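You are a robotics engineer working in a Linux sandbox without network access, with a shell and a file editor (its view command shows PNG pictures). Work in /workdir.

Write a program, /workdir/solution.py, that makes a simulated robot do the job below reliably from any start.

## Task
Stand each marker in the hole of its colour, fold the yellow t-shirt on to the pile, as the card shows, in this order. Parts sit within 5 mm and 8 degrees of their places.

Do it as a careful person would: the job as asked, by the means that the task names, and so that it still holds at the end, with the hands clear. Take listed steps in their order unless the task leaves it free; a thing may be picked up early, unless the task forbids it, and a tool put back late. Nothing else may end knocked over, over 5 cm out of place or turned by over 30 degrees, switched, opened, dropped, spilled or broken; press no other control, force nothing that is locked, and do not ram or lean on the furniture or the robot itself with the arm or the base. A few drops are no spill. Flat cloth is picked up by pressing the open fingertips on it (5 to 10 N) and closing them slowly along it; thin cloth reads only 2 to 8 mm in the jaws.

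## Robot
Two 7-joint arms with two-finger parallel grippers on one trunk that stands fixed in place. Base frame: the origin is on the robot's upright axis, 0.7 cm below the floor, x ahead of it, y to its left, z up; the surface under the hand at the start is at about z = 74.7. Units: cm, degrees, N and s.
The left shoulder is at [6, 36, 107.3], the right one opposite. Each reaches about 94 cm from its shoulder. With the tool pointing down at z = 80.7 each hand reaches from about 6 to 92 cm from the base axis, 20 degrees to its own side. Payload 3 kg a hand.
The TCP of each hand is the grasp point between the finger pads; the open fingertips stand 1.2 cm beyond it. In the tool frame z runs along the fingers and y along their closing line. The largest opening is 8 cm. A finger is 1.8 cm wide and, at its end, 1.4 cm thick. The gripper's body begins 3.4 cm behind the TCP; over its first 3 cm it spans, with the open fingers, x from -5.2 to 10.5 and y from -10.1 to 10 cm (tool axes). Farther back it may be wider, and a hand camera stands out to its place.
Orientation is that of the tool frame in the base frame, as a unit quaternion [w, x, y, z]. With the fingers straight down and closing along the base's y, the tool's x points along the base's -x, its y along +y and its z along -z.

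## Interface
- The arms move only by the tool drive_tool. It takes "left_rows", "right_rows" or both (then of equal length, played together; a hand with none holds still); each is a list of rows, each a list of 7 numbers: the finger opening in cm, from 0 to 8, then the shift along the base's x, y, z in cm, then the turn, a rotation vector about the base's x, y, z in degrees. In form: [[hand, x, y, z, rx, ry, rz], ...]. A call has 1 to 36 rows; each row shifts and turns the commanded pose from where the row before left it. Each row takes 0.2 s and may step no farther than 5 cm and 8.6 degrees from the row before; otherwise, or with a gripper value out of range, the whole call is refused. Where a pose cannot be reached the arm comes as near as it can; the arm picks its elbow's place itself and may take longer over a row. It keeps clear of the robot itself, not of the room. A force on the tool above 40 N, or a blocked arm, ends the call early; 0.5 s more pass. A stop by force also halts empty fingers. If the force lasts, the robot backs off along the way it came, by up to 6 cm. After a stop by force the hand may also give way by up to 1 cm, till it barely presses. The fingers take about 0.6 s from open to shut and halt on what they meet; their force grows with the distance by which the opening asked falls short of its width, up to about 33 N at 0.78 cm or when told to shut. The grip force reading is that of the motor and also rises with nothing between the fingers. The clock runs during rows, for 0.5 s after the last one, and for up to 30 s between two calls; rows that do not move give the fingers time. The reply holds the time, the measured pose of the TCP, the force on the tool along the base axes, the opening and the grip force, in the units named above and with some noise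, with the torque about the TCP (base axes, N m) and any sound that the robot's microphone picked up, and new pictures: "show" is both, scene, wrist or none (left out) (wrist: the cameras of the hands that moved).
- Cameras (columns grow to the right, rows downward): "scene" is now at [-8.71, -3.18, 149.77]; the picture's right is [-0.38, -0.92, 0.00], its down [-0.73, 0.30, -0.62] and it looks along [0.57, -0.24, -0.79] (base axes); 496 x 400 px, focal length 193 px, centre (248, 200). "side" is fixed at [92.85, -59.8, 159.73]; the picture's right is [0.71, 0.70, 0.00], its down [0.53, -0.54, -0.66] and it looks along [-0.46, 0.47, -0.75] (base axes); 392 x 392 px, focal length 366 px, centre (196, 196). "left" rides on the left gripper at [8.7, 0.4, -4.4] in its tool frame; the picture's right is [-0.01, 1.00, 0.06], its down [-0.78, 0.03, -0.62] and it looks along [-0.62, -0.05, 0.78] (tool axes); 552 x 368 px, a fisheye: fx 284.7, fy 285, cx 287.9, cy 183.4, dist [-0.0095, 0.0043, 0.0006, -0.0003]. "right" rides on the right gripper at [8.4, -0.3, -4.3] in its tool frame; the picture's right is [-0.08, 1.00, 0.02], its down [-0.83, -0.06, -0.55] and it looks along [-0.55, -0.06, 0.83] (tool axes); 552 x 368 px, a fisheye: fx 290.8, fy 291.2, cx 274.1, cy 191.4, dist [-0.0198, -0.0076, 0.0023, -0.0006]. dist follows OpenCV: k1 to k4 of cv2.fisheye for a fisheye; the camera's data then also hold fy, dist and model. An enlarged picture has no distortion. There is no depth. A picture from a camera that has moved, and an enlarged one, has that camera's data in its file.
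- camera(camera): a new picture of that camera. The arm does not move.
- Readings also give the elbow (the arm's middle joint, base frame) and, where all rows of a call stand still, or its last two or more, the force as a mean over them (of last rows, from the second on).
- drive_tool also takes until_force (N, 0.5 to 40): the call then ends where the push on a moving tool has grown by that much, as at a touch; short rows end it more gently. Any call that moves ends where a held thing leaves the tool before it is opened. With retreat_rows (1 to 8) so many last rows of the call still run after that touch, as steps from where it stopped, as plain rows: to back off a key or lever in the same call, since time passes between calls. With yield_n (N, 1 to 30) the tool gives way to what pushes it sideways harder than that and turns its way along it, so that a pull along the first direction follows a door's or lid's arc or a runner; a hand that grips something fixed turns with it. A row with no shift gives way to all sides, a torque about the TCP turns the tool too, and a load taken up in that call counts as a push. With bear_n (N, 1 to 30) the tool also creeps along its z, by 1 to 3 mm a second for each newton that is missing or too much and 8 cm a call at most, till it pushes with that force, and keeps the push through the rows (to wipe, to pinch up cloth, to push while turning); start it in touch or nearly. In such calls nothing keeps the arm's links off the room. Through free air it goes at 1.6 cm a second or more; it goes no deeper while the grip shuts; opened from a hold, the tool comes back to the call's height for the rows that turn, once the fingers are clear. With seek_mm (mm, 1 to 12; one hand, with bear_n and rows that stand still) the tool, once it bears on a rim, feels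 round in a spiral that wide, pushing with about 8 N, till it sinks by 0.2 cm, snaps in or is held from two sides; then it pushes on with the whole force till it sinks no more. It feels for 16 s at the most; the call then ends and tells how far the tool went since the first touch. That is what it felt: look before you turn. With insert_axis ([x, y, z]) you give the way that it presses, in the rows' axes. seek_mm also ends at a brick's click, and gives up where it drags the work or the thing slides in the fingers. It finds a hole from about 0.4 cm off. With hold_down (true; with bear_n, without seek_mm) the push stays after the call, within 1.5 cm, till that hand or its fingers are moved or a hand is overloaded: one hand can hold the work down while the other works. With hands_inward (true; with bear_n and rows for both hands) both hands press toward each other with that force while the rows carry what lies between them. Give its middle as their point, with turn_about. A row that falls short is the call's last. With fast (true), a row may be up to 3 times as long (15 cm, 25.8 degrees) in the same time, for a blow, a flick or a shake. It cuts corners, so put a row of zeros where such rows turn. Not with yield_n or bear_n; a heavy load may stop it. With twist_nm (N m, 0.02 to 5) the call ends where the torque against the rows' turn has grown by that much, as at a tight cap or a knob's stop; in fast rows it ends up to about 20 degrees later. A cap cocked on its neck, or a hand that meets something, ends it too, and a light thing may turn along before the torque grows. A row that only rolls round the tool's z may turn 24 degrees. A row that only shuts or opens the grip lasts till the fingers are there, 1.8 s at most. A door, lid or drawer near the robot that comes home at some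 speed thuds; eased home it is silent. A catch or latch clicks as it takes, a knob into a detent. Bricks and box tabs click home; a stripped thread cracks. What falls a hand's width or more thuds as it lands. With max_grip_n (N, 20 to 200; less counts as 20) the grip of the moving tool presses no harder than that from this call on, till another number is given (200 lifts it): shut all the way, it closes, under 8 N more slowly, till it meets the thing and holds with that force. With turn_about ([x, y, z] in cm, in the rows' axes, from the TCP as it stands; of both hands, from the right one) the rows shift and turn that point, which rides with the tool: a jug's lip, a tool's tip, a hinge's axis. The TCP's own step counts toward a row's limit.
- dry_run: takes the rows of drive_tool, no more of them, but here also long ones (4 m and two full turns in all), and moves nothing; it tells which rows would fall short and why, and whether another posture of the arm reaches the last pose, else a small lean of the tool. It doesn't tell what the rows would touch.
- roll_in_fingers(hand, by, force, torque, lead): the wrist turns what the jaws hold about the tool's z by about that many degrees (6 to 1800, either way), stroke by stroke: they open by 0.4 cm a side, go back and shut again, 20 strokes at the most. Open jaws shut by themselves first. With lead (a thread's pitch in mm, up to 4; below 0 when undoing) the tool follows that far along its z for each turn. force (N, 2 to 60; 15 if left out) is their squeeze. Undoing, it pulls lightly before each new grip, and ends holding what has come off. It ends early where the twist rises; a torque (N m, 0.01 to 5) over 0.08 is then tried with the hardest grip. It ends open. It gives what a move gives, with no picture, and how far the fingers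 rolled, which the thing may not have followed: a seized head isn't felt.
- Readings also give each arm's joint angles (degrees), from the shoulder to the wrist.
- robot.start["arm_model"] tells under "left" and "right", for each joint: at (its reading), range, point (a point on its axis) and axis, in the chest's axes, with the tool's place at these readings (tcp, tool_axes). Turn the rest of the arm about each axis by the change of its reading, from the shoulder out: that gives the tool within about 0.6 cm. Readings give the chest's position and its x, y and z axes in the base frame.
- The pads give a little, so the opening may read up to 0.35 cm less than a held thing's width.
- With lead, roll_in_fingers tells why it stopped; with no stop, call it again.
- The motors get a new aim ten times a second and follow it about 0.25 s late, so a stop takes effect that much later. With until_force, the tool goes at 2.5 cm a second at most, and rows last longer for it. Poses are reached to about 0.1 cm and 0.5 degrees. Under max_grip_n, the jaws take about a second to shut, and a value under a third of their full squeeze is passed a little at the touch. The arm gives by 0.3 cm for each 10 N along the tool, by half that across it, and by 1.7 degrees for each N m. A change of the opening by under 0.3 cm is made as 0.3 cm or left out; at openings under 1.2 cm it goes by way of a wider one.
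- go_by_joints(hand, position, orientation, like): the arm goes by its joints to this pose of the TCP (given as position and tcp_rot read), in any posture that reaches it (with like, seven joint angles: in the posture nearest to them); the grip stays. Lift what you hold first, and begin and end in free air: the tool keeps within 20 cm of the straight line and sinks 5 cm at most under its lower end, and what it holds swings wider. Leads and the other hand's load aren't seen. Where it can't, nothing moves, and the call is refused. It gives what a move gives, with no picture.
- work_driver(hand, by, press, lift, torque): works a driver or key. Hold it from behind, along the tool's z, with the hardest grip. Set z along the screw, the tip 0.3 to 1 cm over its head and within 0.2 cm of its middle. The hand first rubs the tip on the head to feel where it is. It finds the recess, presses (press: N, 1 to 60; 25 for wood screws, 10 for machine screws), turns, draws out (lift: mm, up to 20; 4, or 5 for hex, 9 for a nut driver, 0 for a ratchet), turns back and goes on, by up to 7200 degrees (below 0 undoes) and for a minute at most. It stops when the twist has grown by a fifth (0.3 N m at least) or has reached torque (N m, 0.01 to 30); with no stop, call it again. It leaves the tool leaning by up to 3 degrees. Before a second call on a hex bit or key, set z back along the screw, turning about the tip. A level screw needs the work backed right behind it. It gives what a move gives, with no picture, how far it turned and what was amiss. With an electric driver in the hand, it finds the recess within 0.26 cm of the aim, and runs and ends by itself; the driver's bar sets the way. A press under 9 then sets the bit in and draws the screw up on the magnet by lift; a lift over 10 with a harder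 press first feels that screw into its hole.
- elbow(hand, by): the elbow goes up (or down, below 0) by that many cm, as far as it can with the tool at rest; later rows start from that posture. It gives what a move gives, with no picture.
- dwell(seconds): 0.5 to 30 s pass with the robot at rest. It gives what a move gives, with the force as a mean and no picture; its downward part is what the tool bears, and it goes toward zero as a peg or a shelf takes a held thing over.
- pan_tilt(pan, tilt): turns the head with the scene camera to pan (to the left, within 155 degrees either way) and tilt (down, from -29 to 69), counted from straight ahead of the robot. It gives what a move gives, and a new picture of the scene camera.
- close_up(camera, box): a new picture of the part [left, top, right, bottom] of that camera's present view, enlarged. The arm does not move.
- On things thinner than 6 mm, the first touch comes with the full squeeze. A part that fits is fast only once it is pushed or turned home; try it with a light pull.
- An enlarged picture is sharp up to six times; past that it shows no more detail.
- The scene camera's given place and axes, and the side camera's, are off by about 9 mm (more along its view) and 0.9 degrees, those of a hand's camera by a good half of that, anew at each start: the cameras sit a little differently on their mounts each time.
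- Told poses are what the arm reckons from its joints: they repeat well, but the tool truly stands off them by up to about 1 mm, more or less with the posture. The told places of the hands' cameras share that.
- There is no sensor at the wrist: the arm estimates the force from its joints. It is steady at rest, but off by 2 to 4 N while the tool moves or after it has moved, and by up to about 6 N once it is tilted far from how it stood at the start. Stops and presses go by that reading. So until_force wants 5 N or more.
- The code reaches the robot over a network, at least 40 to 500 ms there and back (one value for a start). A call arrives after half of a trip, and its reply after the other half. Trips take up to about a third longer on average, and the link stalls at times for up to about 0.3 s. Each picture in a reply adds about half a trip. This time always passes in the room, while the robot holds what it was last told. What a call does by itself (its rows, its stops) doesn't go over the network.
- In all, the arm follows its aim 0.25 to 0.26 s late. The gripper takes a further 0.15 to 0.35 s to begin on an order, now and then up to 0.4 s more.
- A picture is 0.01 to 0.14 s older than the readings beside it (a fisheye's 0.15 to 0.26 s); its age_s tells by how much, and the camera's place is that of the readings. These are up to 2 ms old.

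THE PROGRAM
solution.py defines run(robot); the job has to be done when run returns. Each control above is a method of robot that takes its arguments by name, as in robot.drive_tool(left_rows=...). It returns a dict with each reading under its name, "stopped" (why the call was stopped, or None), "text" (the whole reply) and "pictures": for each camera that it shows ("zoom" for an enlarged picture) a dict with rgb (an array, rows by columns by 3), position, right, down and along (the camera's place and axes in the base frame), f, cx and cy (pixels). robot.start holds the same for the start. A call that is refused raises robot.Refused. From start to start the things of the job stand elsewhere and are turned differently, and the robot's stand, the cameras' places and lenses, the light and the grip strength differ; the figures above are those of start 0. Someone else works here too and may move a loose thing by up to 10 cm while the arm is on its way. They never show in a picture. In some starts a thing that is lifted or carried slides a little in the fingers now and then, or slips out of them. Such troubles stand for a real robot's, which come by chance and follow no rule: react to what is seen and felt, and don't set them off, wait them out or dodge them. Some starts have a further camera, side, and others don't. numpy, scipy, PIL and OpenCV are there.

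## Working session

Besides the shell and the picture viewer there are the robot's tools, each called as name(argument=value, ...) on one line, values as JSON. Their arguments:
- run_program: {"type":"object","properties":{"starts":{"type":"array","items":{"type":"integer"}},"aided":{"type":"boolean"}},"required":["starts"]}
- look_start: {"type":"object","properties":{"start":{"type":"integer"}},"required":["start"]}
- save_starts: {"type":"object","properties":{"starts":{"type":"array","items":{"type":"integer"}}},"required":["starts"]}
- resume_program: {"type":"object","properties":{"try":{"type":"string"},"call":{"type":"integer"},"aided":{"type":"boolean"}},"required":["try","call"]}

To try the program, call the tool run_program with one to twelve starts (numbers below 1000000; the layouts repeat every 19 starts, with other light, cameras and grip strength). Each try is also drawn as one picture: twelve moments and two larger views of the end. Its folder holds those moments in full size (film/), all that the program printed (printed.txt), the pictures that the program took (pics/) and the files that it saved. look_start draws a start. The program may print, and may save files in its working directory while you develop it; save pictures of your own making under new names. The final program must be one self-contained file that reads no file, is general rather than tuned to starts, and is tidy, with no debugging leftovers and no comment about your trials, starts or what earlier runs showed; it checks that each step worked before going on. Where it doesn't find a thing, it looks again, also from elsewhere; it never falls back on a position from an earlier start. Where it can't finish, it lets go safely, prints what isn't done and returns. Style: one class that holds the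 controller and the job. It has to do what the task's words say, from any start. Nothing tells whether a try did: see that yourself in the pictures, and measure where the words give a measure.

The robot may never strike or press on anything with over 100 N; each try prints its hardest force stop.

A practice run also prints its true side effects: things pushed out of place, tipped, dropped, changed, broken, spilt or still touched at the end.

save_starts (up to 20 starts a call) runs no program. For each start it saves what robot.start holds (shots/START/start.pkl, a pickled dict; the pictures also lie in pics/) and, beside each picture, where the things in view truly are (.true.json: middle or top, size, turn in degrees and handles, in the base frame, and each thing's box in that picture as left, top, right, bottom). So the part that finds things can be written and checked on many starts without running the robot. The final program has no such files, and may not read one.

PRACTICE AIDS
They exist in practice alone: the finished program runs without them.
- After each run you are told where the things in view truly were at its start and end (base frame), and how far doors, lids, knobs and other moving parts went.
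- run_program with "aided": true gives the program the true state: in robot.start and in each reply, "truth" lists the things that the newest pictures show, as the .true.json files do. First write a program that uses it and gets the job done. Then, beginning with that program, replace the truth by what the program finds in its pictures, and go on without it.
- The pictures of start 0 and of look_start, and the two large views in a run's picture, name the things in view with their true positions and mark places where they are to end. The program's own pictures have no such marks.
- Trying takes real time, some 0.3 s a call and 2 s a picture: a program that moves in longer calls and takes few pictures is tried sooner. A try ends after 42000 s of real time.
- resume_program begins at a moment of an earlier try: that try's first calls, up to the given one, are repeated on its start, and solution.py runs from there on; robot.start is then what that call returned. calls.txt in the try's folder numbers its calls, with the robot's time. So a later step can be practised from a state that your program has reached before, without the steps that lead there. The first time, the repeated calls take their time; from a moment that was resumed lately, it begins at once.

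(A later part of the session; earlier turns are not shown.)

```bash
cd /workdir; cat src/p4.py
```

```text
    # ------------------------------------------- seeing the pile and the room

    def from_above(self, centre):
        """A picture that the left hand takes straight down on a spot."""
        self.travel({"left": reaching("left", self.viewpoint(at(centre, self.table + 4), 36, 0, 27))}, rest=3)
        return self.hand_picture("left")

    def pile_in(self, cam, centre):
        """The pile's middle, the way its collar points and its size, or None."""
        grid = level_plane(centre, self.table + PILE_HEIGHT - 1, (26, 26), 0.12)
        r, g, b = log_colours(sample(cam, grid))
        parts = blobs(morph(pile_mask(r, g, b, 97), cv2.MORPH_OPEN, 3), 10000)
        if not parts:
            return None
        top = hull_of(parts[0])
        middle, size, angle = cv2.minAreaRect(outline_of(grid, top).astype(np.float32))
        face = hull_of(blobs(top & (r > np.median(r[top]) + 0.4))[0])
        eyes = morph(face, cv2.MORPH_ERODE, 5) & (r < np.median(r[face]) - 0.7)
        if not eyes.any() or not 15 < min(size) < max(size) < 27:
            return None
        collar = bearing(grid[eyes].mean(0) - grid[face].mean(0))
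        angle = near(near(angle + 90 * (size[1] > size[0]), collar, 180), 0)
        rims = {}
        for end in (-1, 1):
            strip = level_plane(middle + 14 * end * heading(angle), self.table + 0.6, (3.2, 6), 0.1, angle + 90 - 90 * end)
            yellow = np.median(yellowness(sample(cam, strip))[0], axis=1)
            rims[end] = np.clip(17.2 - 0.1 * (yellow < np.median(yellow[:12]) - 0.17).argmax(), 12.2, 15)
        return SimpleNamespace(middle=np.array(middle), angle=angle, length=max(size), width=min(size), rims=rims)

    def look_at_pile(self):
        for _ in range(3):
            self.pile = self.pile_in(self.from_above(self.pile_spot), self.pile_spot)
            if self.pile is None:
                self.park()
                self.pile_spot = self.find_boards()[0]
                continue
            centred = norm(self.pile.middle - self.pile_spot) < 5
            self.pile_spot = self.pile.middle
            if centred:
                return self.map_room()
        raise RuntimeError("the pile is not to be seen")

    def map_room(self):
        """Maps how high things stand on the table, and the room between them."""
        grid = self.map_grid[..., :2]
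        along, across = np.moveaxis(np.abs((grid - self.pile.middle) @ axes(self.pile.angle).T), -1, 0)
        pile = (along < self.pile.length / 2) & (across < self.pile.width / 2)
        under_pile = (along < self.pile.length / 2 + 4.5) & (across < self.pile.width / 2 + 1.5)
        row = np.min([norm(grid - point[:2]) for point in np.linspace(*self.row(), 9)], 0)
        card = np.clip(3 * (signed_distance(self.tall, 0.4) + 1), 0, 27)
        self.heights = np.max([0.6 * (self.board | under_pile), (PILE_HEIGHT - 0.3) * pile,
                               5.2 * (row < 4.2), 14.5 * (row < 2.4), card], 0)
        self.room = signed_distance(self.on_top & (self.heights < 1), 0.4)
        self.flat = signed_distance(self.on_top & (self.heights == 0), 0.4)
        between = (grid[..., 1] < self.pile_spot[1]) & (grid[..., 1] > self.board_spot[1])
        self.middle = grid.reshape(-1, 2)[np.where(between, self.flat - 0.6 * np.abs(grid[..., 0] - 52), 0).argmax()]

    def best_place(self, cloth, pairs, ways):
        """The origin and the way of the frame in which a piece of cloth lies best.

        The points of the cloth have to lie clear of everything, and the pairs of
        points (left, right) have to be easy to pinch for the two hands.
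        """
        best = (np.inf, None, None)
        for way in ways:
            origins = level_plane(self.middle - cloth.mean(0) @ axes(way), 0, (15, 15), 1.0)[..., :2]
            points = origins[..., None, :] + cloth @ axes(way)
            cost = (excess(1.5, grid_values(self.map_grid, self.room, points)) ** 2).sum(-1) / 3
            cost += excess(1, grid_values(self.map_grid, self.flat, points)).sum(-1) / 4
            cost += abs(way - np.mean(ways)) / 12 + norm(points.mean(-2) - self.middle) / 10
            for pair in np.array(pairs) @ axes(way):
                facing, lean = bearing(pair[0] - pair[1]) - 90, lean_apart(norm(pair[0] - pair[1]))
                leeway = ([(0, lean + sway) for sway in (0, -8, 8)] if lean
                          else [(turn, tilt) for turn in (0, -30, 30) for tilt in (0, -15, 24)])
                for hand, own, other in zip(HANDS, pair, pair[::-1]):
                    yaw, hindered = facing - 90 * SIDE[hand], 40 if lean else 14
                    cost += np.min([self.pinch_cost(hand, origins + own, yaw + turn, tilt, hindered)
                                    + abs(turn) / 8 for turn, tilt in leeway], 0)
                    cost += crowding(hand, origins + own, origins + other, 1 if lean else 0) ** 2 / 4
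            cost = ndimage.gaussian_filter(cost, 1.8)
            if cost.min() < best[0]:
                best = (cost.min(), origins.reshape(-1, 2)[cost.argmin()], way)
        return best[1:]

    # ---------------------------------------------------- seeing the shirt

    def shirt_in(self, cam, grid, tones):
        """What a picture shows of the shirt on a grid, given how yellow table and cloth are."""
        res = norm(grid[0, 1] - grid[0, 0])
        yellow, red = yellowness(sample(cam, grid))
        stand = np.min([norm(to_height(cam, grid, h[2] - 2) - h + 2 * UP) for h in self.holes.values()], 0)
        mask = (yellow > np.mean(tones)) & (red < 0.6 * yellow) & (stand > 5)
        parts = blobs(morph(morph(mask, cv2.MORPH_OPEN, 2), cv2.MORPH_CLOSE, 2), 60 / res ** 2)
        if not parts:
            return None
        white = morph(yellow < min(tones[0] - 0.08, 0.45 * tones[1]), cv2.MORPH_OPEN, 1)
        mask = ndimage.binary_fill_holes(parts[0])
        for patch in blobs(white & ~mask, 4 / res ** 2):
            if (patch & hull_of(mask)).sum() > 0.8 * patch.sum():
                mask = ndimage.binary_fill_holes(mask | morph(patch, cv2.MORPH_DILATE, 2))
        picture = morph(mask & (yellow < 0.5 * tones[1]), cv2.MORPH_OPEN, 2)
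        return SimpleNamespace(grid=grid, mask=mask, outline=outline_of(grid, mask), middle=grid[mask].mean(0)[:2],
                               area=mask.sum() * res ** 2, yellow=parts[0], picture=picture, face_up=picture.sum() * res ** 2 > 15)

    def tones_in(self, cam, grid):
        """How yellow the table and the shirt look in a picture."""
        image = sample(cam, grid)
        yellow, shown = yellowness(image)[0], morph(image.max(-1) > 25, cv2.MORPH_ERODE, 3)
        wood = np.percentile(yellow[shown & (grid_values(self.map_grid, self.flat, grid) > 2)
                                    & (grid_values(self.map_grid, self.bare, grid) > 0.5)], 35)
        cloth = np.sort(yellow[shown])[-int(80 / norm(grid[0, 1] - grid[0, 0]) ** 2)]
        return wood, max(np.median(yellow[shown & (yellow >= (wood + cloth) / 2)]), wood + 0.2)

    def look_at_shirt(self, height=0.5):
        """The shirt on the table, with its edges taken to lie at that height."""
        for half in (34, 60):
            grid = level_plane(self.middle, self.table + height, (38, half + 4), 0.2)
            frame = self.middle + np.array([[-32, 0], [-20, half], [-20, -half], [30, half], [30, -half]])
            cam = self.head_picture(at(frame, self.table))
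            self.tones = self.tones or self.tones_in(cam, grid)
            seen = self.shirt_in(cam, grid, self.tones)
            if seen and (half == 60 or np.abs(seen.outline - self.middle)[:, 1].max() < half):
                return seen
        raise RuntimeError("the yellow t-shirt is not to be seen")

    def shirt_from_above(self, centre, height):
        cam, grid = self.from_above(centre), level_plane(centre, self.table + height, (28, 36), 0.2)
        seen = self.shirt_in(cam, grid, self.tones_in(cam, grid))
        if seen is None:
            raise RuntimeError("the t-shirt is not where it was laid")
        return seen

    def look_at_hanging(self, hands):
        """The cloth that hangs from the hands, seen in the upright plane through them."""
        top = np.mean([self.aim[h][:3] for h in hands], 0)
        grid = plane(top - (28 + TIP) * UP, UP, (0, 1, 0), (28, 20), 0.2)
        seen = self.shirt_in(self.head_picture(grid[::18, ::18]), grid, self.tones)
        if seen is None or not self.holds(hands):
            raise RuntimeError("the t-shirt slipped out of the fingers")
        seen.length = top[2] - grid[seen.mask][:, 2].min() - 3
        seen.by_hem = seen.yellow[20:35, 60:140].mean() > 0.9 and seen.mask[40:170, 40:160].mean() > 0.96
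        seen.face_up = seen.picture[110:210, 60:140].sum() * 0.2 ** 2 > 15
        return seen

    # --------------------------------------------------- handling the cloth

    def cleared(self, goal):
        """The goal, raised till the hand touches nothing."""
        points = goal[:3] + HAND_SHAPE @ tool_axes(goal[3:6]).T
        sunk = self.table + 0.3 + grid_values(self.map_grid, self.heights, points) - points[:, 2]
        return goal + pose(max(sunk.max(), 0) * UP)

    def feasible(self, goals):
        """The goals, leaning and raised as far as the arms need to reach them and to keep clear."""
        for hand, other in zip(goals, reversed(goals)):
            own = goals[hand][:2]
            lean = min(3 * crowding(hand, own, goals[other][:2], 4), 20) * at(unit(own - shoulder(hand)[:2]), 0)
            goals = {h: turned(g, -SIDE[h] * lean) for h, g in goals.items()}
        return {h: self.cleared(reaching(h, g)) for h, g in goals.items()}

    def pinch_cost(self, hand, points, yaw, tilt, hindered=np.inf):
        """How hard it is for a hand to pinch at these points of the table; things in its way cost hindered at most."""
        points, tool = at(points, self.table + TIP), tool_axes([yaw, tilt, 0])
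        shape = points[..., None, :] + HAND_SHAPE @ tool.T
        sunk = (self.table + grid_values(self.map_grid, self.heights, shape) - shape[..., 2]).max(-1)
        stretch, twist = stretch_of(hand, points, tool[:, 2]), np.abs(near(yaw - easy_yaw(hand, points), 0))
        return (abs(tilt) / 8 + excess(twist, 100) / 15 + excess(30, stretch)
                + excess(stretch, 68) ** 2 / 2 + np.minimum(20 * excess(sunk, 1.0), hindered))

    def grasp_pose(self, hand, points, yaws, opening, tilts=(0, -10, 12, -20, 24), costs=0.0):
        """The easiest pinch at one of the points, and its cost; the first yaws are preferred."""
        points = np.atleast_2d(points)
        cost = np.array([[self.pinch_cost(hand, points, yaw, tilt) + costs + rank for tilt in tilts]
                         for rank, yaw in enumerate(yaws)])
        i, k, n = np.unravel_index(cost.argmin(), cost.shape)
        yaw = near(yaws[i], easy_yaw(hand, points[n]))
        return cost.min(), self.cleared(pose(at(points[n], self.table + TIP), yaw, tilts[k], 0, opening))

    def both_hands(self, points, facing, height, lead=0.0):
        """Poses of both hands side by side, cameras outward, leaning apart if they are close.

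        The fingers close along the facing direction and point that way by lead.
        """
        tilt = lean_apart(norm(points["left"] - points["right"]))
        return self.feasible({h: pose(at(points[h], self.table + height), facing - 90 * SIDE[h], tilt, lead * SIDE[h])
                              for h in HANDS})

    def holds(self, hands):
        return all(0.08 < self.gap(h) < 2.5 for h in hands)

    def can_pinch(self, hand, grasp):
        return self.pinch_cost(hand, grasp, *grasp[3:5]) < 20

    def come_to(self, grasps):
        """Sets the fingers down, with no arm's shoulder joint turned round."""
        self.travel(grasps)
        for hand, grasp in grasps.items():
            if abs(self.now[hand + "_joint angles"][0]) > 100:
                above = reaching(hand, self.changed(hand, z=self.table + 30))
                self.move({hand: above}, skips=0)
                self.unwind(hand, above)
                self.travel({hand: grasp})
        return all(norm((g - self.aim[h])[:2]) < 1 and self.aim[h][2] - g[2] < 2.5 for h, g in grasps.items())

    def pinch(self, grasps):
        """Presses the open fingers on the cloth and shuts them; lets go unless all hold."""
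        if not all(self.can_pinch(h, g) for h, g in grasps.items()):
            return False
        if self.come_to(grasps) and self.gather(grasps):
            return True
        self.let_go(grasps)
        return False

    def gather(self, hands):
        """Closes the pressed fingers slowly along the cloth; a hand that stays empty tries once more, wider."""
        openings = {h: self.aim[h][6] for h in hands}
        for again in (False, True):
            if again:
                self.move({h: [self.changed(h, UP), self.changed(h, UP, grip=o), self.changed(h, 0.3 * UP, grip=o)]
                           for h, o in openings.items()}, step=1)
            ways = {h: [self.aim[h]] * 4 + [self.changed(h, grip=grip) for grip in (*np.linspace(o, 1.3, 5)[1:], 0)]
                    for h, o in openings.items()}
            if not self.move(ways, bear_n=7) or max(self.gap(h) for h in ways) > 1.2:
                self.move({h: self.changed(h, grip=0) for h in ways})
            openings = {h: min(o + 1.6, 8) for h, o in openings.items() if not self.holds([h])}
            if not openings:
                return True
        return False

    def carry(self, way, step=3.5):
        """Takes the cloth through a list of poses of one hand or both."""
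        arrived = self.move({h: [goals[h] for goals in way] for h in way[0]}, step=step)
        if not self.holds(way[0]):
            raise RuntimeError("the t-shirt slipped out of the fingers")
        if not arrived and max(norm((g - self.aim[h])[:3]) for h, g in way[-1].items()) > 3:
            raise RuntimeError("the hands could not carry the t-shirt all the way")

    def let_go(self, hands, sweep=(0, 0)):
        """Opens the fingers, strokes the pinched cloth flat by a sweep and leaves."""
        self.move({h: [self.changed(h, grip=3.5), self.cleared(reaching(h, self.changed(h, at(sweep, 0.1), grip=3.5))),
                       reaching(h, self.changed(h, at(sweep, 9), grip=3.5)),
                       reaching(h, self.changed(h, at(sweep, 0), z=max(self.aim[h][2] + 9, self.table + 20), grip=3.5))]
                   for h in hands}, step=(4, 1.5, 3, 4.8))
        self.park(*hands)

    def on_line(self, hand, along, height):
        """A pose over the line across the free table that leads to that hand's side."""
        point = self.middle - [3, 0] + along * heading(105 * SIDE[hand])
        return self.feasible({hand: pose(at(point, self.table + height), -90 * SIDE[hand])})

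    def hang_from(self, hand, over):
        """Lifts the cloth over a spot till it hangs freely from one hand; returns its length."""
        height = max(self.table + 25, self.aim[hand][2])
        self.carry([{hand: reaching(hand, pose(at(over, height), self.aim[hand][3]))},
                    self.on_line(hand, -6, 55), self.on_line(hand, -10, 55), self.on_line(hand, -11, 55)], step=4.5)
        return float(np.clip(self.look_at_hanging([hand]).length, 22, 48))

    def trail_down(self, hand, length):
        """Lays the hanging cloth out in a line and lets go."""
        end = min(length / 2 + 3, 20)
        self.carry([self.on_line(hand, end - back, height) for back, height in (
            (length + 9, length + 5), (0.45 * length + 6, 0.8 * length), (4, 0.4 * length), (0, 4))], step=4.5)
        self.dropped_at = self.aim[hand][:2].copy()
        self.let_go([hand])

    def put_down(self):
        """Sets down whatever the hands still hold, on the free part of the table."""
        hands = [h for h in HANDS if self.aim[h][6] == 0 and self.holds([h])]
        if len(hands) == 1:
            self.park(HANDS[hands[0] == "left"])
        if hands and max(self.aim[h][2] for h in hands) > self.table + 15:
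            shift = at(self.middle - np.mean([self.aim[h][:2] for h in hands], 0), 0)
            self.move({h: [reaching(h, self.changed(h, part * shift, z=self.table + height))
                           for part, height in ((0, 52), (1, 52), (1, 10))] for h in hands})
        if hands:
            self.let_go(hands)
        self.park()

    # ------------------------------------------------------------ spreading

    def tip_grasp(self, hand, seen, tip, opening):
        """A pinch across an end of the cloth that sticks out."""
        cloth = seen.grid[seen.mask][:, :2]
        outward = bearing(tip - cloth[norm(cloth - tip) < 9].mean(0))
        point = seated(seen.grid, seen.mask, tip - 1.5 * heading(outward), outward + 90, opening)
        return self.grasp_pose(hand, point, outward + np.array([180, 0, 145, 215, 35, -35, 90, -90]), opening)

    def hang_up(self, height):
        """Lifts what both hands hold and turns it across the robot's view."""
        left, right = (self.aim[h][:2] for h in HANDS)
        middle, width, facing = (left + right) / 2, norm(left - right), near(bearing(left - right) - 90, 0)
        start = self.both_hands(abreast(middle, facing, width), facing, 2)
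        way = []
        for part in np.linspace(0.1, 1, 10):
            risen, turned = min(1.0, 1.5 * part), excess(part, 0.2) / 0.8
            turn = facing * (1 - turned)
            goals = self.both_hands(abreast(middle + turned * (self.middle - middle), turn, width), turn, height * risen)
            way.append({h: g + (1 - risen) * (self.aim[h] - start[h]) for h, g in goals.items()})
        self.carry(way, step=4.8)

    def span(self):
        return norm(self.aim["left"][:2] - self.aim["right"][:2])

    def draw_apart(self, width):
        """Widens the hands to that span, or till the cloth is taut."""
        height = self.aim["left"][2] - self.table
        if self.span() < width:
            self.move(self.both_hands(abreast(self.middle, 0, width), 0, height), step=0.35, until_force=5)
            if self.now["stopped"]:
                self.move(self.both_hands(abreast(self.middle, 0, self.span() - 1.2), 0, height))

    def lay_out(self, end, trail, length, facing):
        """Lowers the hanging cloth so that this length of it trails from the hands in the direction trail."""
        left, right = (self.aim[h][:3] for h in HANDS)
        middle, width, high = (left + right)[:2] / 2, norm(left - right) - 0.6, left[2] - self.table
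        first = end + (length + 3) * heading(trail)
        way = [self.both_hands(abreast(middle + part * (first - middle), part * facing, width), part * facing, high)
               for part in np.linspace(0.2, 1, 5)]
        for along, height in ((length + 2, length + 2.5), *np.linspace((length - 5, length - 3), (4, 7), 7), (0, 3)):
            way.append(self.both_hands(abreast(end + along * heading(trail), facing, width), facing, height))
        self.carry(way, step=3.7)
        self.let_go(HANDS)

    def spread_ends(self):
        """Draws the two held ends apart and lays the cloth between them on the table."""
        cloth = np.vstack([np.linspace((along, -half), (along, half), 6) for along, half in ((0, 25), (15, 21), (30, 16))])
        pairs = [(along, half) * TWINS for along, half in ((0, 21), (27, 14), (33, 14))]
        end, trail = self.best_place(cloth, pairs, range(-25, 26, 5))
        self.dropped_at = None
        self.draw_apart(45)
        self.lay_out(end, trail, 31, trail)

    def spread_by_far_ends(self, seen):
        """Hangs the shirt from an end; its lowest point is then a sleeve or a corner of the hem."""
        tips = seen.outline[cv2.convexHull(seen.outline.astype(np.float32), returnPoints=False)[:, 0]]
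        behind = excess(unit(tips - seen.middle) @ unit(seen.middle - self.head["position"][:2]), 0.2)
        if self.dropped_at is None:
            score = norm(tips - seen.middle) - 12 * behind * (seen.area < 650)
        else:
            score = norm(tips - self.dropped_at)
        score += self.chance.normal(0, 0.3 + self.misses, len(tips))
        options = [(*self.tip_grasp(hand, seen, tips[i], 3.6 + min(self.misses, 3)), score[i], hand)
                   for i in np.argsort(-score)[:8] for hand in HANDS]
        _, grasp, _, hand = min(options, key=lambda option: option[0] - option[2])
        least, self.dropped_at = 39 if self.dropped_at is None else 33, None
        if not self.pinch({hand: grasp}):
            return False
        other, across = HANDS[hand == "left"], heading(105 * SIDE[hand])
        length = self.hang_from(hand, seen.middle)
        if length > least:
            self.carry([self.on_line(hand, along, height)
                        for along, height in ((-16, length + 4), (5, 0.8 * length), (23, 0.48 * length))], step=4.5)
            for opening in (3.6, 5):
                seen = self.look_at_shirt()
                tip = seen.outline[(seen.outline @ across).argmin()]
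                if (self.aim[hand][:2] - tip) @ across < 22:
                    break
                if self.pinch({other: self.tip_grasp(other, seen, tip, opening)[1]}):
                    self.hang_up(40)
                    self.spread_ends()
                    return True
            self.carry([self.on_line(hand, 0, length + 4)], step=4.5)
        self.trail_down(hand, length)
        return True

    def spread_by_sleeves(self, seen, cuffs):
        cuffs = sorted(cuffs, key=lambda cuff: -cuff[1])
        grasps = {h: self.tip_grasp(h, seen, cuff, 3.4 + min(self.misses, 2))[1] for h, cuff in zip(HANDS, cuffs)}
        if not self.pinch(grasps):
            return False
        self.hang_up(40)
        self.spread_ends()
        return True

    def paired_grasps(self, points, facing, opening):
        """Pinches of both hands side by side; where they are close they lean apart, and both a little to the freer side."""
        lean, yaws = lean_apart(norm(points["left"] - points["right"])), {h: facing - 90 * SIDE[h] for h in HANDS}
        if lean:
            choices = [{h: [lean + SIDE[h] * sway] for h in HANDS} for sway in (0, 5, -5, 10, -10)]
        else:
            choices = [{h: [-18] if SIDE[h] * facing > 60 else [0, -10, 12, -20, 24] for h in HANDS}]
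        best = min(({h: self.grasp_pose(h, points[h], [yaws[h]], opening, tilts[h]) for h in HANDS} for tilts in choices),
                   key=lambda pair: round(pair["left"][0] + pair["right"][0], 3))
        return {h: pose(g[:3], yaws[h], *g[4:]) for h, (_, g) in best.items()}

    def corner_grasps(self, seen, corners, opening, inset):
        """Pinches of both hands that scoop up an edge near its corners, that far inside it."""
        facing = near(bearing(corners["left"] - corners["right"]) - 90, 0)
        middle, width = (corners["left"] + corners["right"]) / 2, norm(corners["left"] - corners["right"])
        outward = near(facing, bearing(middle - seen.middle), 180)
        points = abreast(middle, facing, max(width - 2 * inset - 0.8, 12.4))
        return self.paired_grasps({h: edge_point(seen.outline, p, outward, inset) for h, p in points.items()}, facing, opening)

    def folding_place(self):
        """Where to lay the hem, and which way it points: aslant, so that both hands reach a side or an end."""
        cloth = np.vstack([SHIRT, (SHIRT + np.roll(SHIRT, 1, 0)) / 2, box_points((-14, 14), (-8, 8), 9)])
        cloth = cloth * [-1, 0.96] - [20, 0]
        ends = [(along, 6.7) * TWINS for along in (0.5, -20, -37)]
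        sides = [[(-1.3, 14.8 * side), (-28, 21.5 * side)] for side in (1, -1)]
        return self.best_place(cloth, ends + sides, range(20, 66, 5))

    def spread_by_hem(self, seen, corners):
        """Lays the shirt face down with its collar toward the robot.

        If it hangs the wrong way round for that, it is laid sideways, so that the hands can change corners.
        Its shoulders touch the table with their back first, so that the sleeves do not curl under.
        """
        more = 0.6 * min(self.misses, 3)
        for _ in range(2):
            grasps = self.corner_grasps(seen, corners, 3.0 + more, 1.1 + more)
            if not self.pinch({h: g if self.can_pinch(h, g) else self.tip_grasp(h, seen, corners[h], 3.4)[1]
                               for h, g in grasps.items()}):
                return False
            self.hang_up(46)
            self.draw_apart(28.3)
            hanging = self.look_at_hanging(HANDS)
            if not hanging.by_hem:
                self.spread_ends()
                return True
            if not hanging.face_up:
                break
            side = 1 if self.middle[1] > 0 else -1
            hem = np.array([(0, 13.5), (0, -13.5)])
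            end, trail = self.best_place(box_points((-2, 34), (-15, 15), 8), [hem, -hem], side * np.arange(80, 101, 5))
            self.lay_out(end, trail, 24, trail)
            seen = self.look_at_shirt()
            corners = end_corners(seen.outline, trail + 180)
        else:
            return True
        self.carry([self.both_hands(abreast(self.middle + [ahead, 0], 0, self.span()), 0, height)
                    for ahead, height in ((9, 44), (4, 39), (-14, 20), (-14, 20), (4, 39), (4, 46))], step=4)
        end, facing = self.folding_place()
        self.lay_out(end, facing + 180, 40, facing)
        return True

    def spread_shirt(self):
        """Unfolds the shirt step by step till it lies ready for folding; returns it and the box of its body."""
        done, self.misses = [], 0
        for _ in range(24):
            seen = self.look_at_shirt()
            lay, share = fit_lay(seen.outline, folded=False)
            if share > 0.86:
                body = box_around(seen.outline, near(lay[2] + 180, 0), (0.52, 0.92))
                if done[-1:] == ["hem"] and turned_in(seen, body) < 1.1 and not seen.face_up and 10 < body.angle < 78:
                    return seen, body
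                hem, cuffs = ([corner_of(seen.outline, lay, c, side) for side in (-1, 1)] for c in (HEM, CUFF_TOP))
            elif seen.area > 560:
                lay, share = fit_lay(seen.outline, folded=True)
                aslant = 14 < abs(near(lay[4], 0, 180)) < 60
                hem = share > 0.87 and not aslant and corners_in_sight(seen.outline, lay, HEM)
                cuffs = share > 0.86 and corners_in_sight(seen.outline, lay, CUFF_TOP) or likely_cuffs(seen.outline, lay)
            else:
                hem = cuffs = None
            if hem and self.misses < 2 and done[-3:] != ["hem"] * 3:
                step, spread = "hem", partial(self.spread_by_hem, seen, dict(zip(HANDS, sorted(hem, key=lambda c: -c[1]))))
            elif cuffs and abs(cuffs[0] - cuffs[1])[1] > 14 and done[-3:] != ["sleeves"] * 3:
                step, spread = "sleeves", partial(self.spread_by_sleeves, seen, cuffs)
            else:
                step, spread = "ends", partial(self.spread_by_far_ends, seen)
            done.append(step)
            try:
                self.misses = 0 if spread() else self.misses + 1
            except RuntimeError:
                self.put_down()
        raise RuntimeError("the t-shirt could not be spread out")
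```

```bash
cd /workdir; cat src/p5.py; cat src/dbg.py; cat dev/cloth.py dev/full.py dev/rehearse.py
```

```text
    # -------------------------------------------------------------- folding

    def fold_over(self, grasps, outward, travel, rise, low, lean):
        """Lifts a pinched edge high, sets it down farther in, leaning with it, and lets go."""
        def held(inward, heights, lean, tilt=None):
            goals = {}
            for (hand, grasp), back, height in zip(grasps.items(), np.broadcast_to(inward, 2), np.broadcast_to(heights, 2)):
                point = at(grasp[:2] - back * heading(outward), self.table + TIP + height)
                goals[hand] = turned(pose(point, grasp[3], grasp[4] if tilt is None else tilt), lean * at(heading(outward - 90), 0))
            return self.feasible(goals)

        apart = lean_apart(self.span())
        self.carry([held(0.3, 1.5, 0), held(np.minimum(np.subtract(rise, 0.5), travel), rise, 0, apart),
                    held(travel, low, lean, apart)], step=2.8)
        self.let_go(grasps, -3 * heading(outward))

    def side_grasps(self, seen, body, side, more):
        """Pinches that scoop up a side of the shirt: the left hand's by the hem, the right hand's at the sleeve."""
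        frame, outward = axes(body.angle) * [[1], [side]], body.angle + 90 * side
        along, across = ((seen.outline - body.middle) @ frame.T).T
        hem = np.median(along[(along > 10) & (across > 6) & (across < 13)])
        backs = np.array([2.6, 4, 5.5])
        points = [edge_point(seen.outline, body.middle + [hem - back, 15] @ frame, outward, 0.7 + more) for back in backs]
        turns = side * np.array([0, -20, 20, -40, 40, -65, 65, -90, 90])
        grasps = {"left": self.grasp_pose("left", points, body.angle - 180 + turns[:5], 3 + more, costs=backs)[1]}
        options = []
        for inset in (0.9 + more, 2.8, 4.2, 5.6):
            points = np.array([edge_point(seen.outline, body.middle + [a, 18] @ frame, outward, inset) for a in range(-13, -3)])
            along, across = ((points - body.middle) @ frame.T).T
            costs = (0.5 * np.abs(along + 6) - across + inset
                     + 10 * excess(2, grid_values(self.map_grid, self.room, points)))
            options.append(self.grasp_pose("right", points, body.angle + turns[:4 if inset < 2.5 else 9], 3 + more, costs=costs))
        return dict(grasps, right=min(options, key=lambda option: option[0])[1])

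    def fold_side(self, seen, body, side, line):
        """Folds a side over the back, that far from the middle line; the hem end is made a little narrower."""
        for misses in range(3):
            grasps = self.side_grasps(seen, body, side, 0.4 * misses)
            if self.pinch(grasps):
                out = np.array([side * (grasps[h][:2] - body.middle) @ heading(body.angle + 90) for h in HANDS])
                flap = out - [self.pile.width / 2 - 1.1, line]
                self.fold_over(grasps, body.angle + 90 * side, 2 * flap - 0.4, flap + [3.5, 0.7 + 0.3 * side],
                               [2.6, 3.3 - 0.3 * side], 30)
                return self.look_at_shirt(0.8)
            seen = self.look_at_shirt()
            body = followed(body, seen.outline, side)
        raise RuntimeError("a side of the t-shirt could not be pinched")

    def fold_sides(self, seen, body):
        """Folds both sides in, evenly about the collar; the second sleeve has to go over the first."""
        half, collar = self.pile.width / 2 - 0.2, 0.7 * collar_offset(seen.outline, body)
        seen = self.fold_side(seen, body, 1, half + collar)
        body = followed(body, seen.outline, -1)
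        return self.fold_side(seen, body, -1, half - collar - 0.8)

    def tuck_in(self, seen, facing):
        """Folds in what sticks out of the strip's sides."""
        for _ in range(3):
            strip = box_around(seen.outline, facing, (0.45, 0.88))
            across = (seen.outline - strip.middle) @ heading(strip.angle + 90)
            tip = np.abs(across).argmax()
            if abs(across[tip]) < self.pile.width / 2 + 2:
                break
            outward = strip.angle + 90 * np.sign(across[tip])
            options = [(*self.grasp_pose(hand, seen.outline[tip] - 1.2 * heading(outward),
                                         outward + np.array([90, -90, 60, -60, 120, -120]), 3.4), hand) for hand in HANDS]
            _, grasp, hand = min(options, key=lambda option: option[0])
            if self.pinch({hand: grasp}):
                travel = abs(across[tip]) - 4.5
                self.fold_over({hand: grasp}, outward, travel, travel / 2 + 2, 3.2, 25)
            seen = self.look_at_shirt(0.8)
        return seen

    def fold_hem_up(self, seen, facing):
        """Lays the strip's hem on its shoulders with both hands; returns the box of the packet."""
        for misses in range(3):
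            strip = box_around(seen.outline, facing)
            if strip.width > self.pile.width + 4 or strip.length < 38:
                raise RuntimeError("the sides of the t-shirt are not folded in")
            frame = axes(strip.angle)
            corners = {h: strip.middle + [strip.length / 2, (corner - strip.middle) @ frame[1]] @ frame
                       for h, corner in end_corners(seen.outline, strip.angle).items()}
            grasps = self.corner_grasps(seen, corners, 3.8 + 0.6 * misses, 1.2 + 0.6 * misses)
            if self.pinch(grasps):
                fold = self.pile.length + 0.5 - strip.length / 2
                flap = np.array([(grasps[h][:2] - strip.middle) @ frame[0] for h in HANDS]) - fold
                self.fold_over(grasps, strip.angle, 2 * flap, flap - 2, 3.2, 15)
                return box_around(self.look_at_shirt(1.5).outline, strip.angle)
            seen = self.look_at_shirt(0.8)
        raise RuntimeError("the hem could not be pinched")

    def make_packet(self):
        self.park()
        seen, body = self.spread_shirt()
        packet = self.fold_hem_up(self.tuck_in(self.fold_sides(seen, body), body.angle), body.angle)
        if abs(packet.length - self.pile.length) > 3.5 or abs(packet.width - self.pile.width) > 3.5:
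            raise RuntimeError("the folded t-shirt is not of the pile's size")
        return packet

    # ---------------------------------------------------------- on the pile

    def laying(self, back, width):
        """The hands' way, as (points, height, lead), that turns the hanging packet over and ends that far back on the pile."""
        return [(abreast(self.pile.middle + (along - back) * heading(self.pile.angle), self.pile.angle, width), PILE_HEIGHT + height, lead)
                for along, height, lead in ((21, 26, 10), (21, 22.5, 10), (16.5, 18.5, 12), (5, 8, 18), (0, 3.0, 18))]

    def handy_pile_place(self, packet):
        """The nearest place for the pile at which both hands reach over it."""
        shifts = box_points((-20, 8), (-30, 0), 1.0)
        shifts = np.vstack([[0, 0], shifts[norm(shifts) > 3]])
        cost = 3.0 * (norm(shifts) > 0) + norm(shifts) / 8
        for points, height, _ in self.laying(8, 16):
            point = at(points["right"], self.table + height)
            fingers = at(np.sin(np.radians(36)) * unit((point - shoulder("right"))[:2]), -np.cos(np.radians(36)))
            cost += 2 * excess(stretch_of("right", point + at(shifts, 0), fingers), 69)
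        board = self.pile.middle + shifts[:, None] + box_points((-15.5, 13.5), (-11, 11), 4) @ axes(self.pile.angle)
        along, across = np.moveaxis(np.abs((board - packet.middle) @ axes(packet.angle).T), -1, 0)
        apart = np.maximum(along - packet.length / 2, across - packet.width / 2).min(1)
        free = grid_values(self.map_grid, signed_distance(self.on_top & ~self.tall, 0.4), board).min(1)
        cost += (norm(shifts) > 0) * (3 * excess(3, apart) + 3 * excess(1, free))
        return self.pile.middle + shifts[cost.argmin()]

    def draw_board(self, shift):
        """Draws the pile along with two fingertips on the rim of its board, at the handier end."""
        options = []
        for end, rim in self.pile.rims.items():
            for turn, tilt in ((0, -18), (0, -30), (180, 34)):
                point = self.pile.middle + end * (rim - 0.3) * heading(self.pile.angle)
                yaw = near(self.pile.angle + 90 + 90 * end + turn, easy_yaw("left", point + shift / 2))
                poses = [pose(at(p, self.table + TIP + 0.7), yaw, tilt, grip=8) for p in (point, point + shift)]
                cost, tool = abs(tilt) / 10, tool_axes([yaw, tilt, 0])
                for goal in poses:
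                    stretch = stretch_of("left", goal[:3], tool[:, 2])
                    cost += (excess(31, stretch) + excess(stretch, 66) + excess(abs(yaw - easy_yaw("left", goal)), 120) / 4
                             + 20 * grid_values(self.map_grid, self.tall, goal[:3] + HAND_SHAPE @ tool.T).max())
                options.append((cost, poses))
        start, goal = min(options, key=lambda option: option[0])[1]
        if self.come_to({"left": start + pose(UP)}):
            self.move({"left": start - pose(0.8 * UP)}, step=0.3, until_force=8)
            self.move({"left": self.aim["left"]}, rest=4, bear_n=12)
            goal[2] = self.aim["left"][2]
            self.move({"left": goal}, step=1.0, rest=1, bear_n=12)
            away = unit(start[:2] - self.pile.middle)
            self.move({"left": [self.changed("left", 0.8 * UP), self.changed("left", at(2 * away, 7))]}, step=1.5)

    def slide_pile(self, middle):
        """Slides the pile to a place, following the picture on its top to see how far it came."""
        def view(centre, half):
            grid = level_plane(centre, self.table + PILE_HEIGHT + 1, (half, half), 0.2)
            return grid, yellowness(sample(self.from_above(centre), grid))[1]

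        for _ in range(3):
            shift = middle - self.pile.middle
            if norm(shift) < 1.5:
                return self.map_room()
            top = view(self.pile.middle, 12)[1]
            self.draw_board(shift)
            grid, after = view(middle, 16 + norm(shift))
            corner = cv2.minMaxLoc(cv2.matchTemplate(after, top, cv2.TM_CCOEFF_NORMED))[3]
            self.pile.middle = self.pile_spot = grid_points(grid, np.add(corner, len(top) / 2))[:2]
        raise RuntimeError("the pile could not be slid to its place")

    def take_packet(self, packet):
        """Pinches the packet's fold and lifts it till it hangs; returns how far from its middle and how wide it is held."""
        for misses in range(3):
            packet = box_around(self.shirt_from_above(packet.middle, 1.5).outline, packet.angle)
            out, width = packet.length / 2 - 1.7 - 0.5 * misses, max(packet.width - 4.4, 12.4)
            fold = packet.middle + out * heading(packet.angle)
            grasps = self.paired_grasps(abreast(fold, packet.angle, width), packet.angle, 4.4)
            if self.pinch({h: g + pose(0.3 * UP, roll=-10 * SIDE[h]) for h, g in grasps.items()}):
                self.carry([self.both_hands(abreast(fold - back * heading(packet.angle), part * packet.angle, width),
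                                            part * packet.angle, height, lead)
                            for back, part, height, lead in ((0.5, 1, 4, -10), (6, 1, 16, 0), (7, 0.85, 22, 0), (7, 0.5, 31, 0))], step=3)
                return out - 0.9, width + 0.5
        raise RuntimeError("the folded t-shirt could not be pinched")

    def lay_on_pile(self, packet):
        """Turns the packet over on to the pile, which is first slid within reach if need be."""
        self.look_at_pile()
        place = self.handy_pile_place(packet)
        if norm(place - self.pile.middle) > 1:
            self.pile_home = self.pile.middle
            self.slide_pile(place)
            self.look_at_pile()
        way = [self.both_hands(points, self.pile.angle, height, lead)
               for points, height, lead in self.laying(*self.take_packet(packet))]
        self.carry(way[:1] * 3, step=3)
        self.carry(way[1:], step=2.5)
        self.let_go(HANDS, -2.5 * heading(self.pile.angle))

    def pat(self, edge):
        """Pushes a side of the shirt in, up to the pile's edge, with the sides of the open fingertips."""
        beside = np.clip(edge.where - 4.5 * np.sign(edge.where), 6 - edge.span / 2, edge.span / 2 - 6)
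        start, end = (self.pile.middle + [edge.half + out, beside] @ axes(edge.outward) for out in (edge.most + 2.6, 0.9))
        _, hand, yaw, tilt = min((self.pinch_cost(hand, start, yaw, tilt, hindered=0), hand, yaw, tilt)
                                 for hand in HANDS for yaw, tilt in ((edge.outward, 8), (edge.outward + 180, -8)))
        start, end = (pose(at(p, self.table + PILE_HEIGHT + TIP - 0.4), near(yaw, easy_yaw(hand, start)), tilt, grip=8)
                      for p in (start, end))
        self.park(HANDS[hand == "left"])
        if self.come_to({hand: start}):
            self.move({hand: [end, end, start]}, step=0.6)
        if hand == "right":
            self.park(hand)

    def square_up(self):
        """Pats the shirt on to the pile's edges; returns what is not neat about it."""
        for pats_left in range(5, -1, -1):
            seen = self.shirt_from_above(self.pile.middle, PILE_HEIGHT + 1.4)
            collar, left, fold, right = edges = edges_beyond(seen.outline, self.pile)
            edge = max(edges[collar.most < 1.6:], key=lambda e: e.most)
            if not (pats_left and 1.0 < edge.most < 6):
                break
            self.pat(edge)
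        box = box_around(seen.outline, self.pile.angle)
        picture = (seen.grid[seen.picture][:, :2] - box.middle) @ heading(box.angle + 90)
        flaws = {
            "does not show its picture in the middle": not seen.face_up or abs(picture.mean()) > 1.8,
            "is not of the pile's size": max(abs(collar.most + fold.main), abs(left.main + right.main), left.most + right.most) > 2.2,
            "is not on the pile's edges": max(e.most for e in edges) > 1.9 or min(collar.most, *(e.main for e in edges[1:])) < -2,
            "is not square": abs(box.angle - self.pile.angle) > 7 or seen.area < 0.86 * box.length * box.width,
            "has a part that sticks out": max(e.most - e.main for e in edges_beyond(seen.outline, box)[1:]) > 1.5}
        return [f"the t-shirt {flaw}" for flaw, found in flaws.items() if found]

    def clear_pile(self):
        """Takes the shirt off the pile, pinching it where it lies thickest, and lays it on the table."""
        for _ in range(3):
            with suppress(RuntimeError):
                cam = self.from_above(self.pile.middle)
                grid = level_plane(self.pile.middle, self.table + PILE_HEIGHT + 1, (28, 36), 0.2)
                seen = self.shirt_in(cam, grid, self.tones_in(cam, grid))
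                top = self.pile.middle + box_points((-10, 10), (-8, 8)) @ axes(self.pile.angle)
                if seen is None or grid_values(grid, seen.mask, top).mean() < 0.02:
                    return
                spot = grid.reshape(-1, 3)[signed_distance(seen.mask, 0.2).argmax()]
                grasp = self.cleared(pose(at(spot, self.table), -90, grip=4)) + pose(2 * UP)
                if self.come_to({"left": grasp}) and self.gather(["left"]):
                    self.carry([{"left": reaching("left", self.changed("left", z=self.table + 45))}], step=2.5)
                    self.trail_down("left", self.hang_from("left", self.middle))
            self.put_down()

    def fold_shirt(self):
        """Folds the shirt on to the pile, anew if it does not lie neatly; returns what is not done."""
        for tries_left in range(4, -1, -1):
            try:
                self.look_at_pile()
                self.lay_on_pile(self.make_packet())
                undone = self.square_up()
            except TROUBLES as trouble:
                undone = [f"the t-shirt is not folded on to the pile: {trouble}"]
                self.put_down()
            if undone and tries_left:
                self.clear_pile()
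            if self.pile_home is not None:
                self.slide_pile(self.pile_home)
                self.pile_home = None
                undone = undone or self.square_up()
            if not undone:
                break
        return undone


import time, pickle, json, sys
np.set_printoptions(precision=2, suppress=True, linewidth=200)
import os
START = int(os.getcwd().split("start")[-1]) if "start" in os.getcwd() else 0
V = SimpleNamespace(cap=1e9)
LOG = open("log.txt", "w")
def log(*a):
    print(*a, file=LOG, flush=True)


class Spy:
    def __init__(self, robot):
        self._r = robot; self.start = robot.start; self.Refused = robot.Refused
        self.n = 0; self.t0 = time.time(); self.truth = robot.start.get("truth", []); self.t = 0

    def __getattr__(self, name):
        f = getattr(self._r, name)
        def call(**kw):
            r = f(**kw); self.n += 1
            if r.get("pictures") and "truth" in r:
                self.truth = r["truth"]
            who = []; fr = sys._getframe(1)
            while fr and len(who) < 3:
                if fr.f_code.co_name not in ("move", "<listcomp>", "<dictcomp>"): who.append(fr.f_code.co_name)
                fr = fr.f_back
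            self.t = r.get("t", self.t)
            hs = [h for h in HANDS if h + "_rows" in kw or kw.get("hand") == h]
            log(f"#{self.n} t={self.t} real={time.time()-self.t0:.0f} {name} {'<'.join(who)}",
                *[f"{h[0]}{r[h+'_position']} F{r[h+'_force']} gap{r[h+'_finger_gap']} q{np.round(r[h+'_joint angles']).astype(int).tolist()}" for h in hs],
                ("STOP " + r["stopped"][:150]) if r.get("stopped") else "")
            tx = r.get("text", "")
            if "short" in tx or "near" in tx or "limit" in tx: log("   TEXT", " | ".join(l for l in tx.split("\n") if not l.startswith(("left_", "right_", "chest", "head", "t:")))[:500])
            return r
        return call

    def thing(self, name="yellow t-shirt"):
        return next((t for t in self.truth if t["name"] == name), None)


def save(name, im):
    cv2.imwrite(name + ".png", im[..., ::-1] if im.ndim == 3 else im.astype(np.uint8) * (255 if im.dtype == bool else 1))


def dump(job, tag=""):
    d = {k: v for k, v in job.__dict__.items() if k not in ("robot", "now", "views", "im", "imgrid", "last") and not callable(v)}
    pickle.dump(d, open(f"state_{job.robot.n}{tag}.pkl", "wb"))


def restore(robot, blob):
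    import zlib, base64
    spy = Spy(robot)
    if "left_position" not in spy.start:
        spy.start = {**spy.start, **spy.dwell(seconds=0.5)}
    j = Dbg(spy)
    j.__dict__.update(pickle.loads(zlib.decompress(base64.b85decode(blob))))
    for h in HANDS: j.aim[h] = j.measured(h)
    return j


_fit = fit_lay
def fit_lay(outline, folded):
    r = _fit(outline, folded); log("fit", folded, r[0], round(r[1], 3)); return r


_box = box_around
def box_around(*a):
    r = _box(*a); log("box", r.middle, np.array([r.angle, r.length, r.width])); return r


class Dbg(Job):
    def look_at_shirt(self, height=0.5):
        s = Job.look_at_shirt(self, height); t = self.robot.thing(); tag = sys._getframe(1).f_code.co_name
        if tag == "spread_shirt" and time.time() - self.robot.t0 > V.cap + 500 * (s.area > 1150): raise ValueError("time cap")
        log("seen", tag, round(s.area), s.face_up, t)
        im = sample(self.last, s.grid)
        for i, c in enumerate(t.get('own_corners', []) + [t['neck']] if t and 'neck' in t else []):
            cv2.circle(im, tuple(grid_pixels(s.grid, np.array(c)).round().astype(int).tolist()), 2, [(255,0,0),(255,0,0),(0,0,255),(0,0,255),(0,255,0)][i], -1)
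        for p in grid_pixels(s.grid, s.outline[::5]).round().astype(int): im[p[1], p[0]] = 255
        self.im, self.imgrid, self.imname = im, s.grid, f'v{self.robot.n:03d}_{tag}'
        save(self.imname, im); dump(self)
        return s

    def head_picture(self, points):
        self.last = Job.head_picture(self, points); return self.last

    def look_at_hanging(self, hands):
        r = Job.look_at_hanging(self, hands); t = self.robot.thing(); log("hanging", r.face_up, r.by_hem, round(r.length, 1), round(self.span(), 1), t and np.array([self.aim[hands[0]][2] - c[2] for c in t["own_corners"]]))
        save(f'v{self.robot.n:03d}_hang', sample(self.last, plane(r.grid[140, 100], UP, (0, 1, 0), (28, 28), 0.2))); return r

    def put_down(self):
        log("PUT_DOWN", sys.exc_info()[1]); Job.put_down(self)

    def pinch(self, grasps, **k):
        r = Job.pinch(self, grasps, **k); log("pinch", r, grasps, [self.gap(h) for h in grasps])
        for g in grasps.values():
            a, b = grid_pixels(self.imgrid, g[:2] + np.outer([-.5, .5], g[6] * heading(g[3] + 90))).round().astype(int).tolist()
            cv2.line(self.im, a, b, (0, 255, 255) if r else (255, 0, 255), 2)
        save(self.imname, self.im)
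        return r

    def snap(self, hands=HANDS):
        save(f"s{self.robot.n:03d}", np.vstack([cv2.resize(self.hand_picture(h)["rgb"], (380, 253), interpolation=cv2.INTER_AREA) for h in hands]))

    def hand_picture(self, hand):
        self.last = Job.hand_picture(self, hand); return self.last

    def look_at_pile(self):
        Job.look_at_pile(self); log("pile", self.pile, "middle", self.middle)

    def top(self, tag="top"):
        cam = self.from_above(self.pile_spot); g = level_plane(self.pile_spot, self.table + 6, (19, 19), .1, self.pile.angle)
        im = sample(cam, g); log(tag, self.robot.thing())
        c = self.pile_spot + np.array([[1, 1], [1, -1], [-1, -1], [-1, 1]]) * [self.pile.length / 2, self.pile.width / 2] @ axes(self.pile.angle)
        cv2.polylines(im, [grid_pixels(g, c).round().astype(np.int32)], True, (255, 0, 0), 1)
        save(f'v{self.robot.n:03d}_{tag}', im); self.park()


def guarded(j, f):
    import traceback
    try: f()
    except Exception as e:
        log(traceback.format_exc()); print("EXC", repr(e))
def run(robot):
    V.__dict__.update(cap=1700)
    j = Dbg(Spy(robot)); j.survey(); j.find_holes()
    guarded(j, j.fold_shirt); j.put_down(); j.top()
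def run(robot):
    j=Dbg(Spy(robot)); j.survey()
    guarded(j,lambda:print(j.stand_markers()))
    guarded(j,j.fold_shirt); j.put_down(); j.top()
class Air(Dbg):
    lift = 8
    def seen_of(j,polys):
        g=level_plane(j.middle,j.table,(38,38),.2); m=np.zeros(g.shape[:2],np.uint8)
        for p in polys: cv2.fillPoly(m,[grid_pixels(g,p).round().astype(np.int32)],1)
        m=m>0; j.s=SimpleNamespace(grid=g,mask=m,outline=outline_of(g,m),middle=g[m].mean(0)[:2],area=m.sum()*.04,face_up=False); return j.s
    def look_at_shirt(j,*a): return j.s
    def holds(j,h): return True
    def look_at_hanging(j,h):
        j.k=getattr(j,'k',0)+1; return SimpleNamespace(face_up=j.k==1,by_hem=j.k<3,length=44)
    def snap(j,*a): pass
    def pinch(j,g):
        j.travel(g); log('pinch',g); j.move({h:j.changed(h,grip=0) for h in g}); return True
    def lay_out(j,end,trail,length,facing):
        log('lay',end,trail); j.seen_of(flaps(np.array([*(end+19.2*heading(trail)),trail,1,0,99.]))); j.facing=facing
        guarded(j,lambda:Job.lay_out(j,end,trail,length,facing)); j.park()
    def move(j,ways,*a,**k):
        if hasattr(j,'s'):
            ways={h:np.atleast_2d(np.array(w)) for h,w in ways.items()}
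            for w in ways.values(): w[:,2]=np.maximum(w[:,2],j.table+9.5)
        return Job.move(j,ways,*a,**k)
def run(robot):
    V.__dict__.update(dip=1,lean=30,inset=.7,cuff=0,comb=3,press=1,scoop=1)
    j=Air(Spy(robot)); j.survey(); j.find_holes(); j.look_at_pile(); j.park()
    R=np.array([[1,1],[1,-1],[-1,-1],[-1,1.]])
    s=j.seen_of([j.middle+R*15]); guarded(j,lambda:j.spread_by_hem(s,end_corners(s.outline,0))); j.park()
    b=box_around(j.s.outline,j.facing,(.52,.92))
    b.collar=0
    for side in (1,-1): guarded(j,lambda:j.fold_side(j.s,b,side,9)); j.park()
    guarded(j,lambda:j.fold_hem_up(j.seen_of([b.middle+R*[21,8.5]@axes(b.angle)]),b.angle)); j.park()
    s=j.seen_of([b.middle+(R*[11,9]-[12,0])@axes(b.angle)])
    pl=j.handy_pile_place(box_around(s.outline,b.angle)); log('shift',pl-j.pile.middle); j.pile.middle=pl
    guarded(j,lambda:j.lay_on_pile(j.take_packet(b.angle))); j.park()
    j.pile.rims={-1:13,1:13}; guarded(j,lambda:j.slide_pile(pl-3,j.pile.angle)); guarded(j,lambda:j.spread_by_hem(s,end_corners(s.outline,0)))

    guarded(j,lambda:j.spread_by_far_ends(s)); guarded(j,lambda:j.trail_down('left',35))
```

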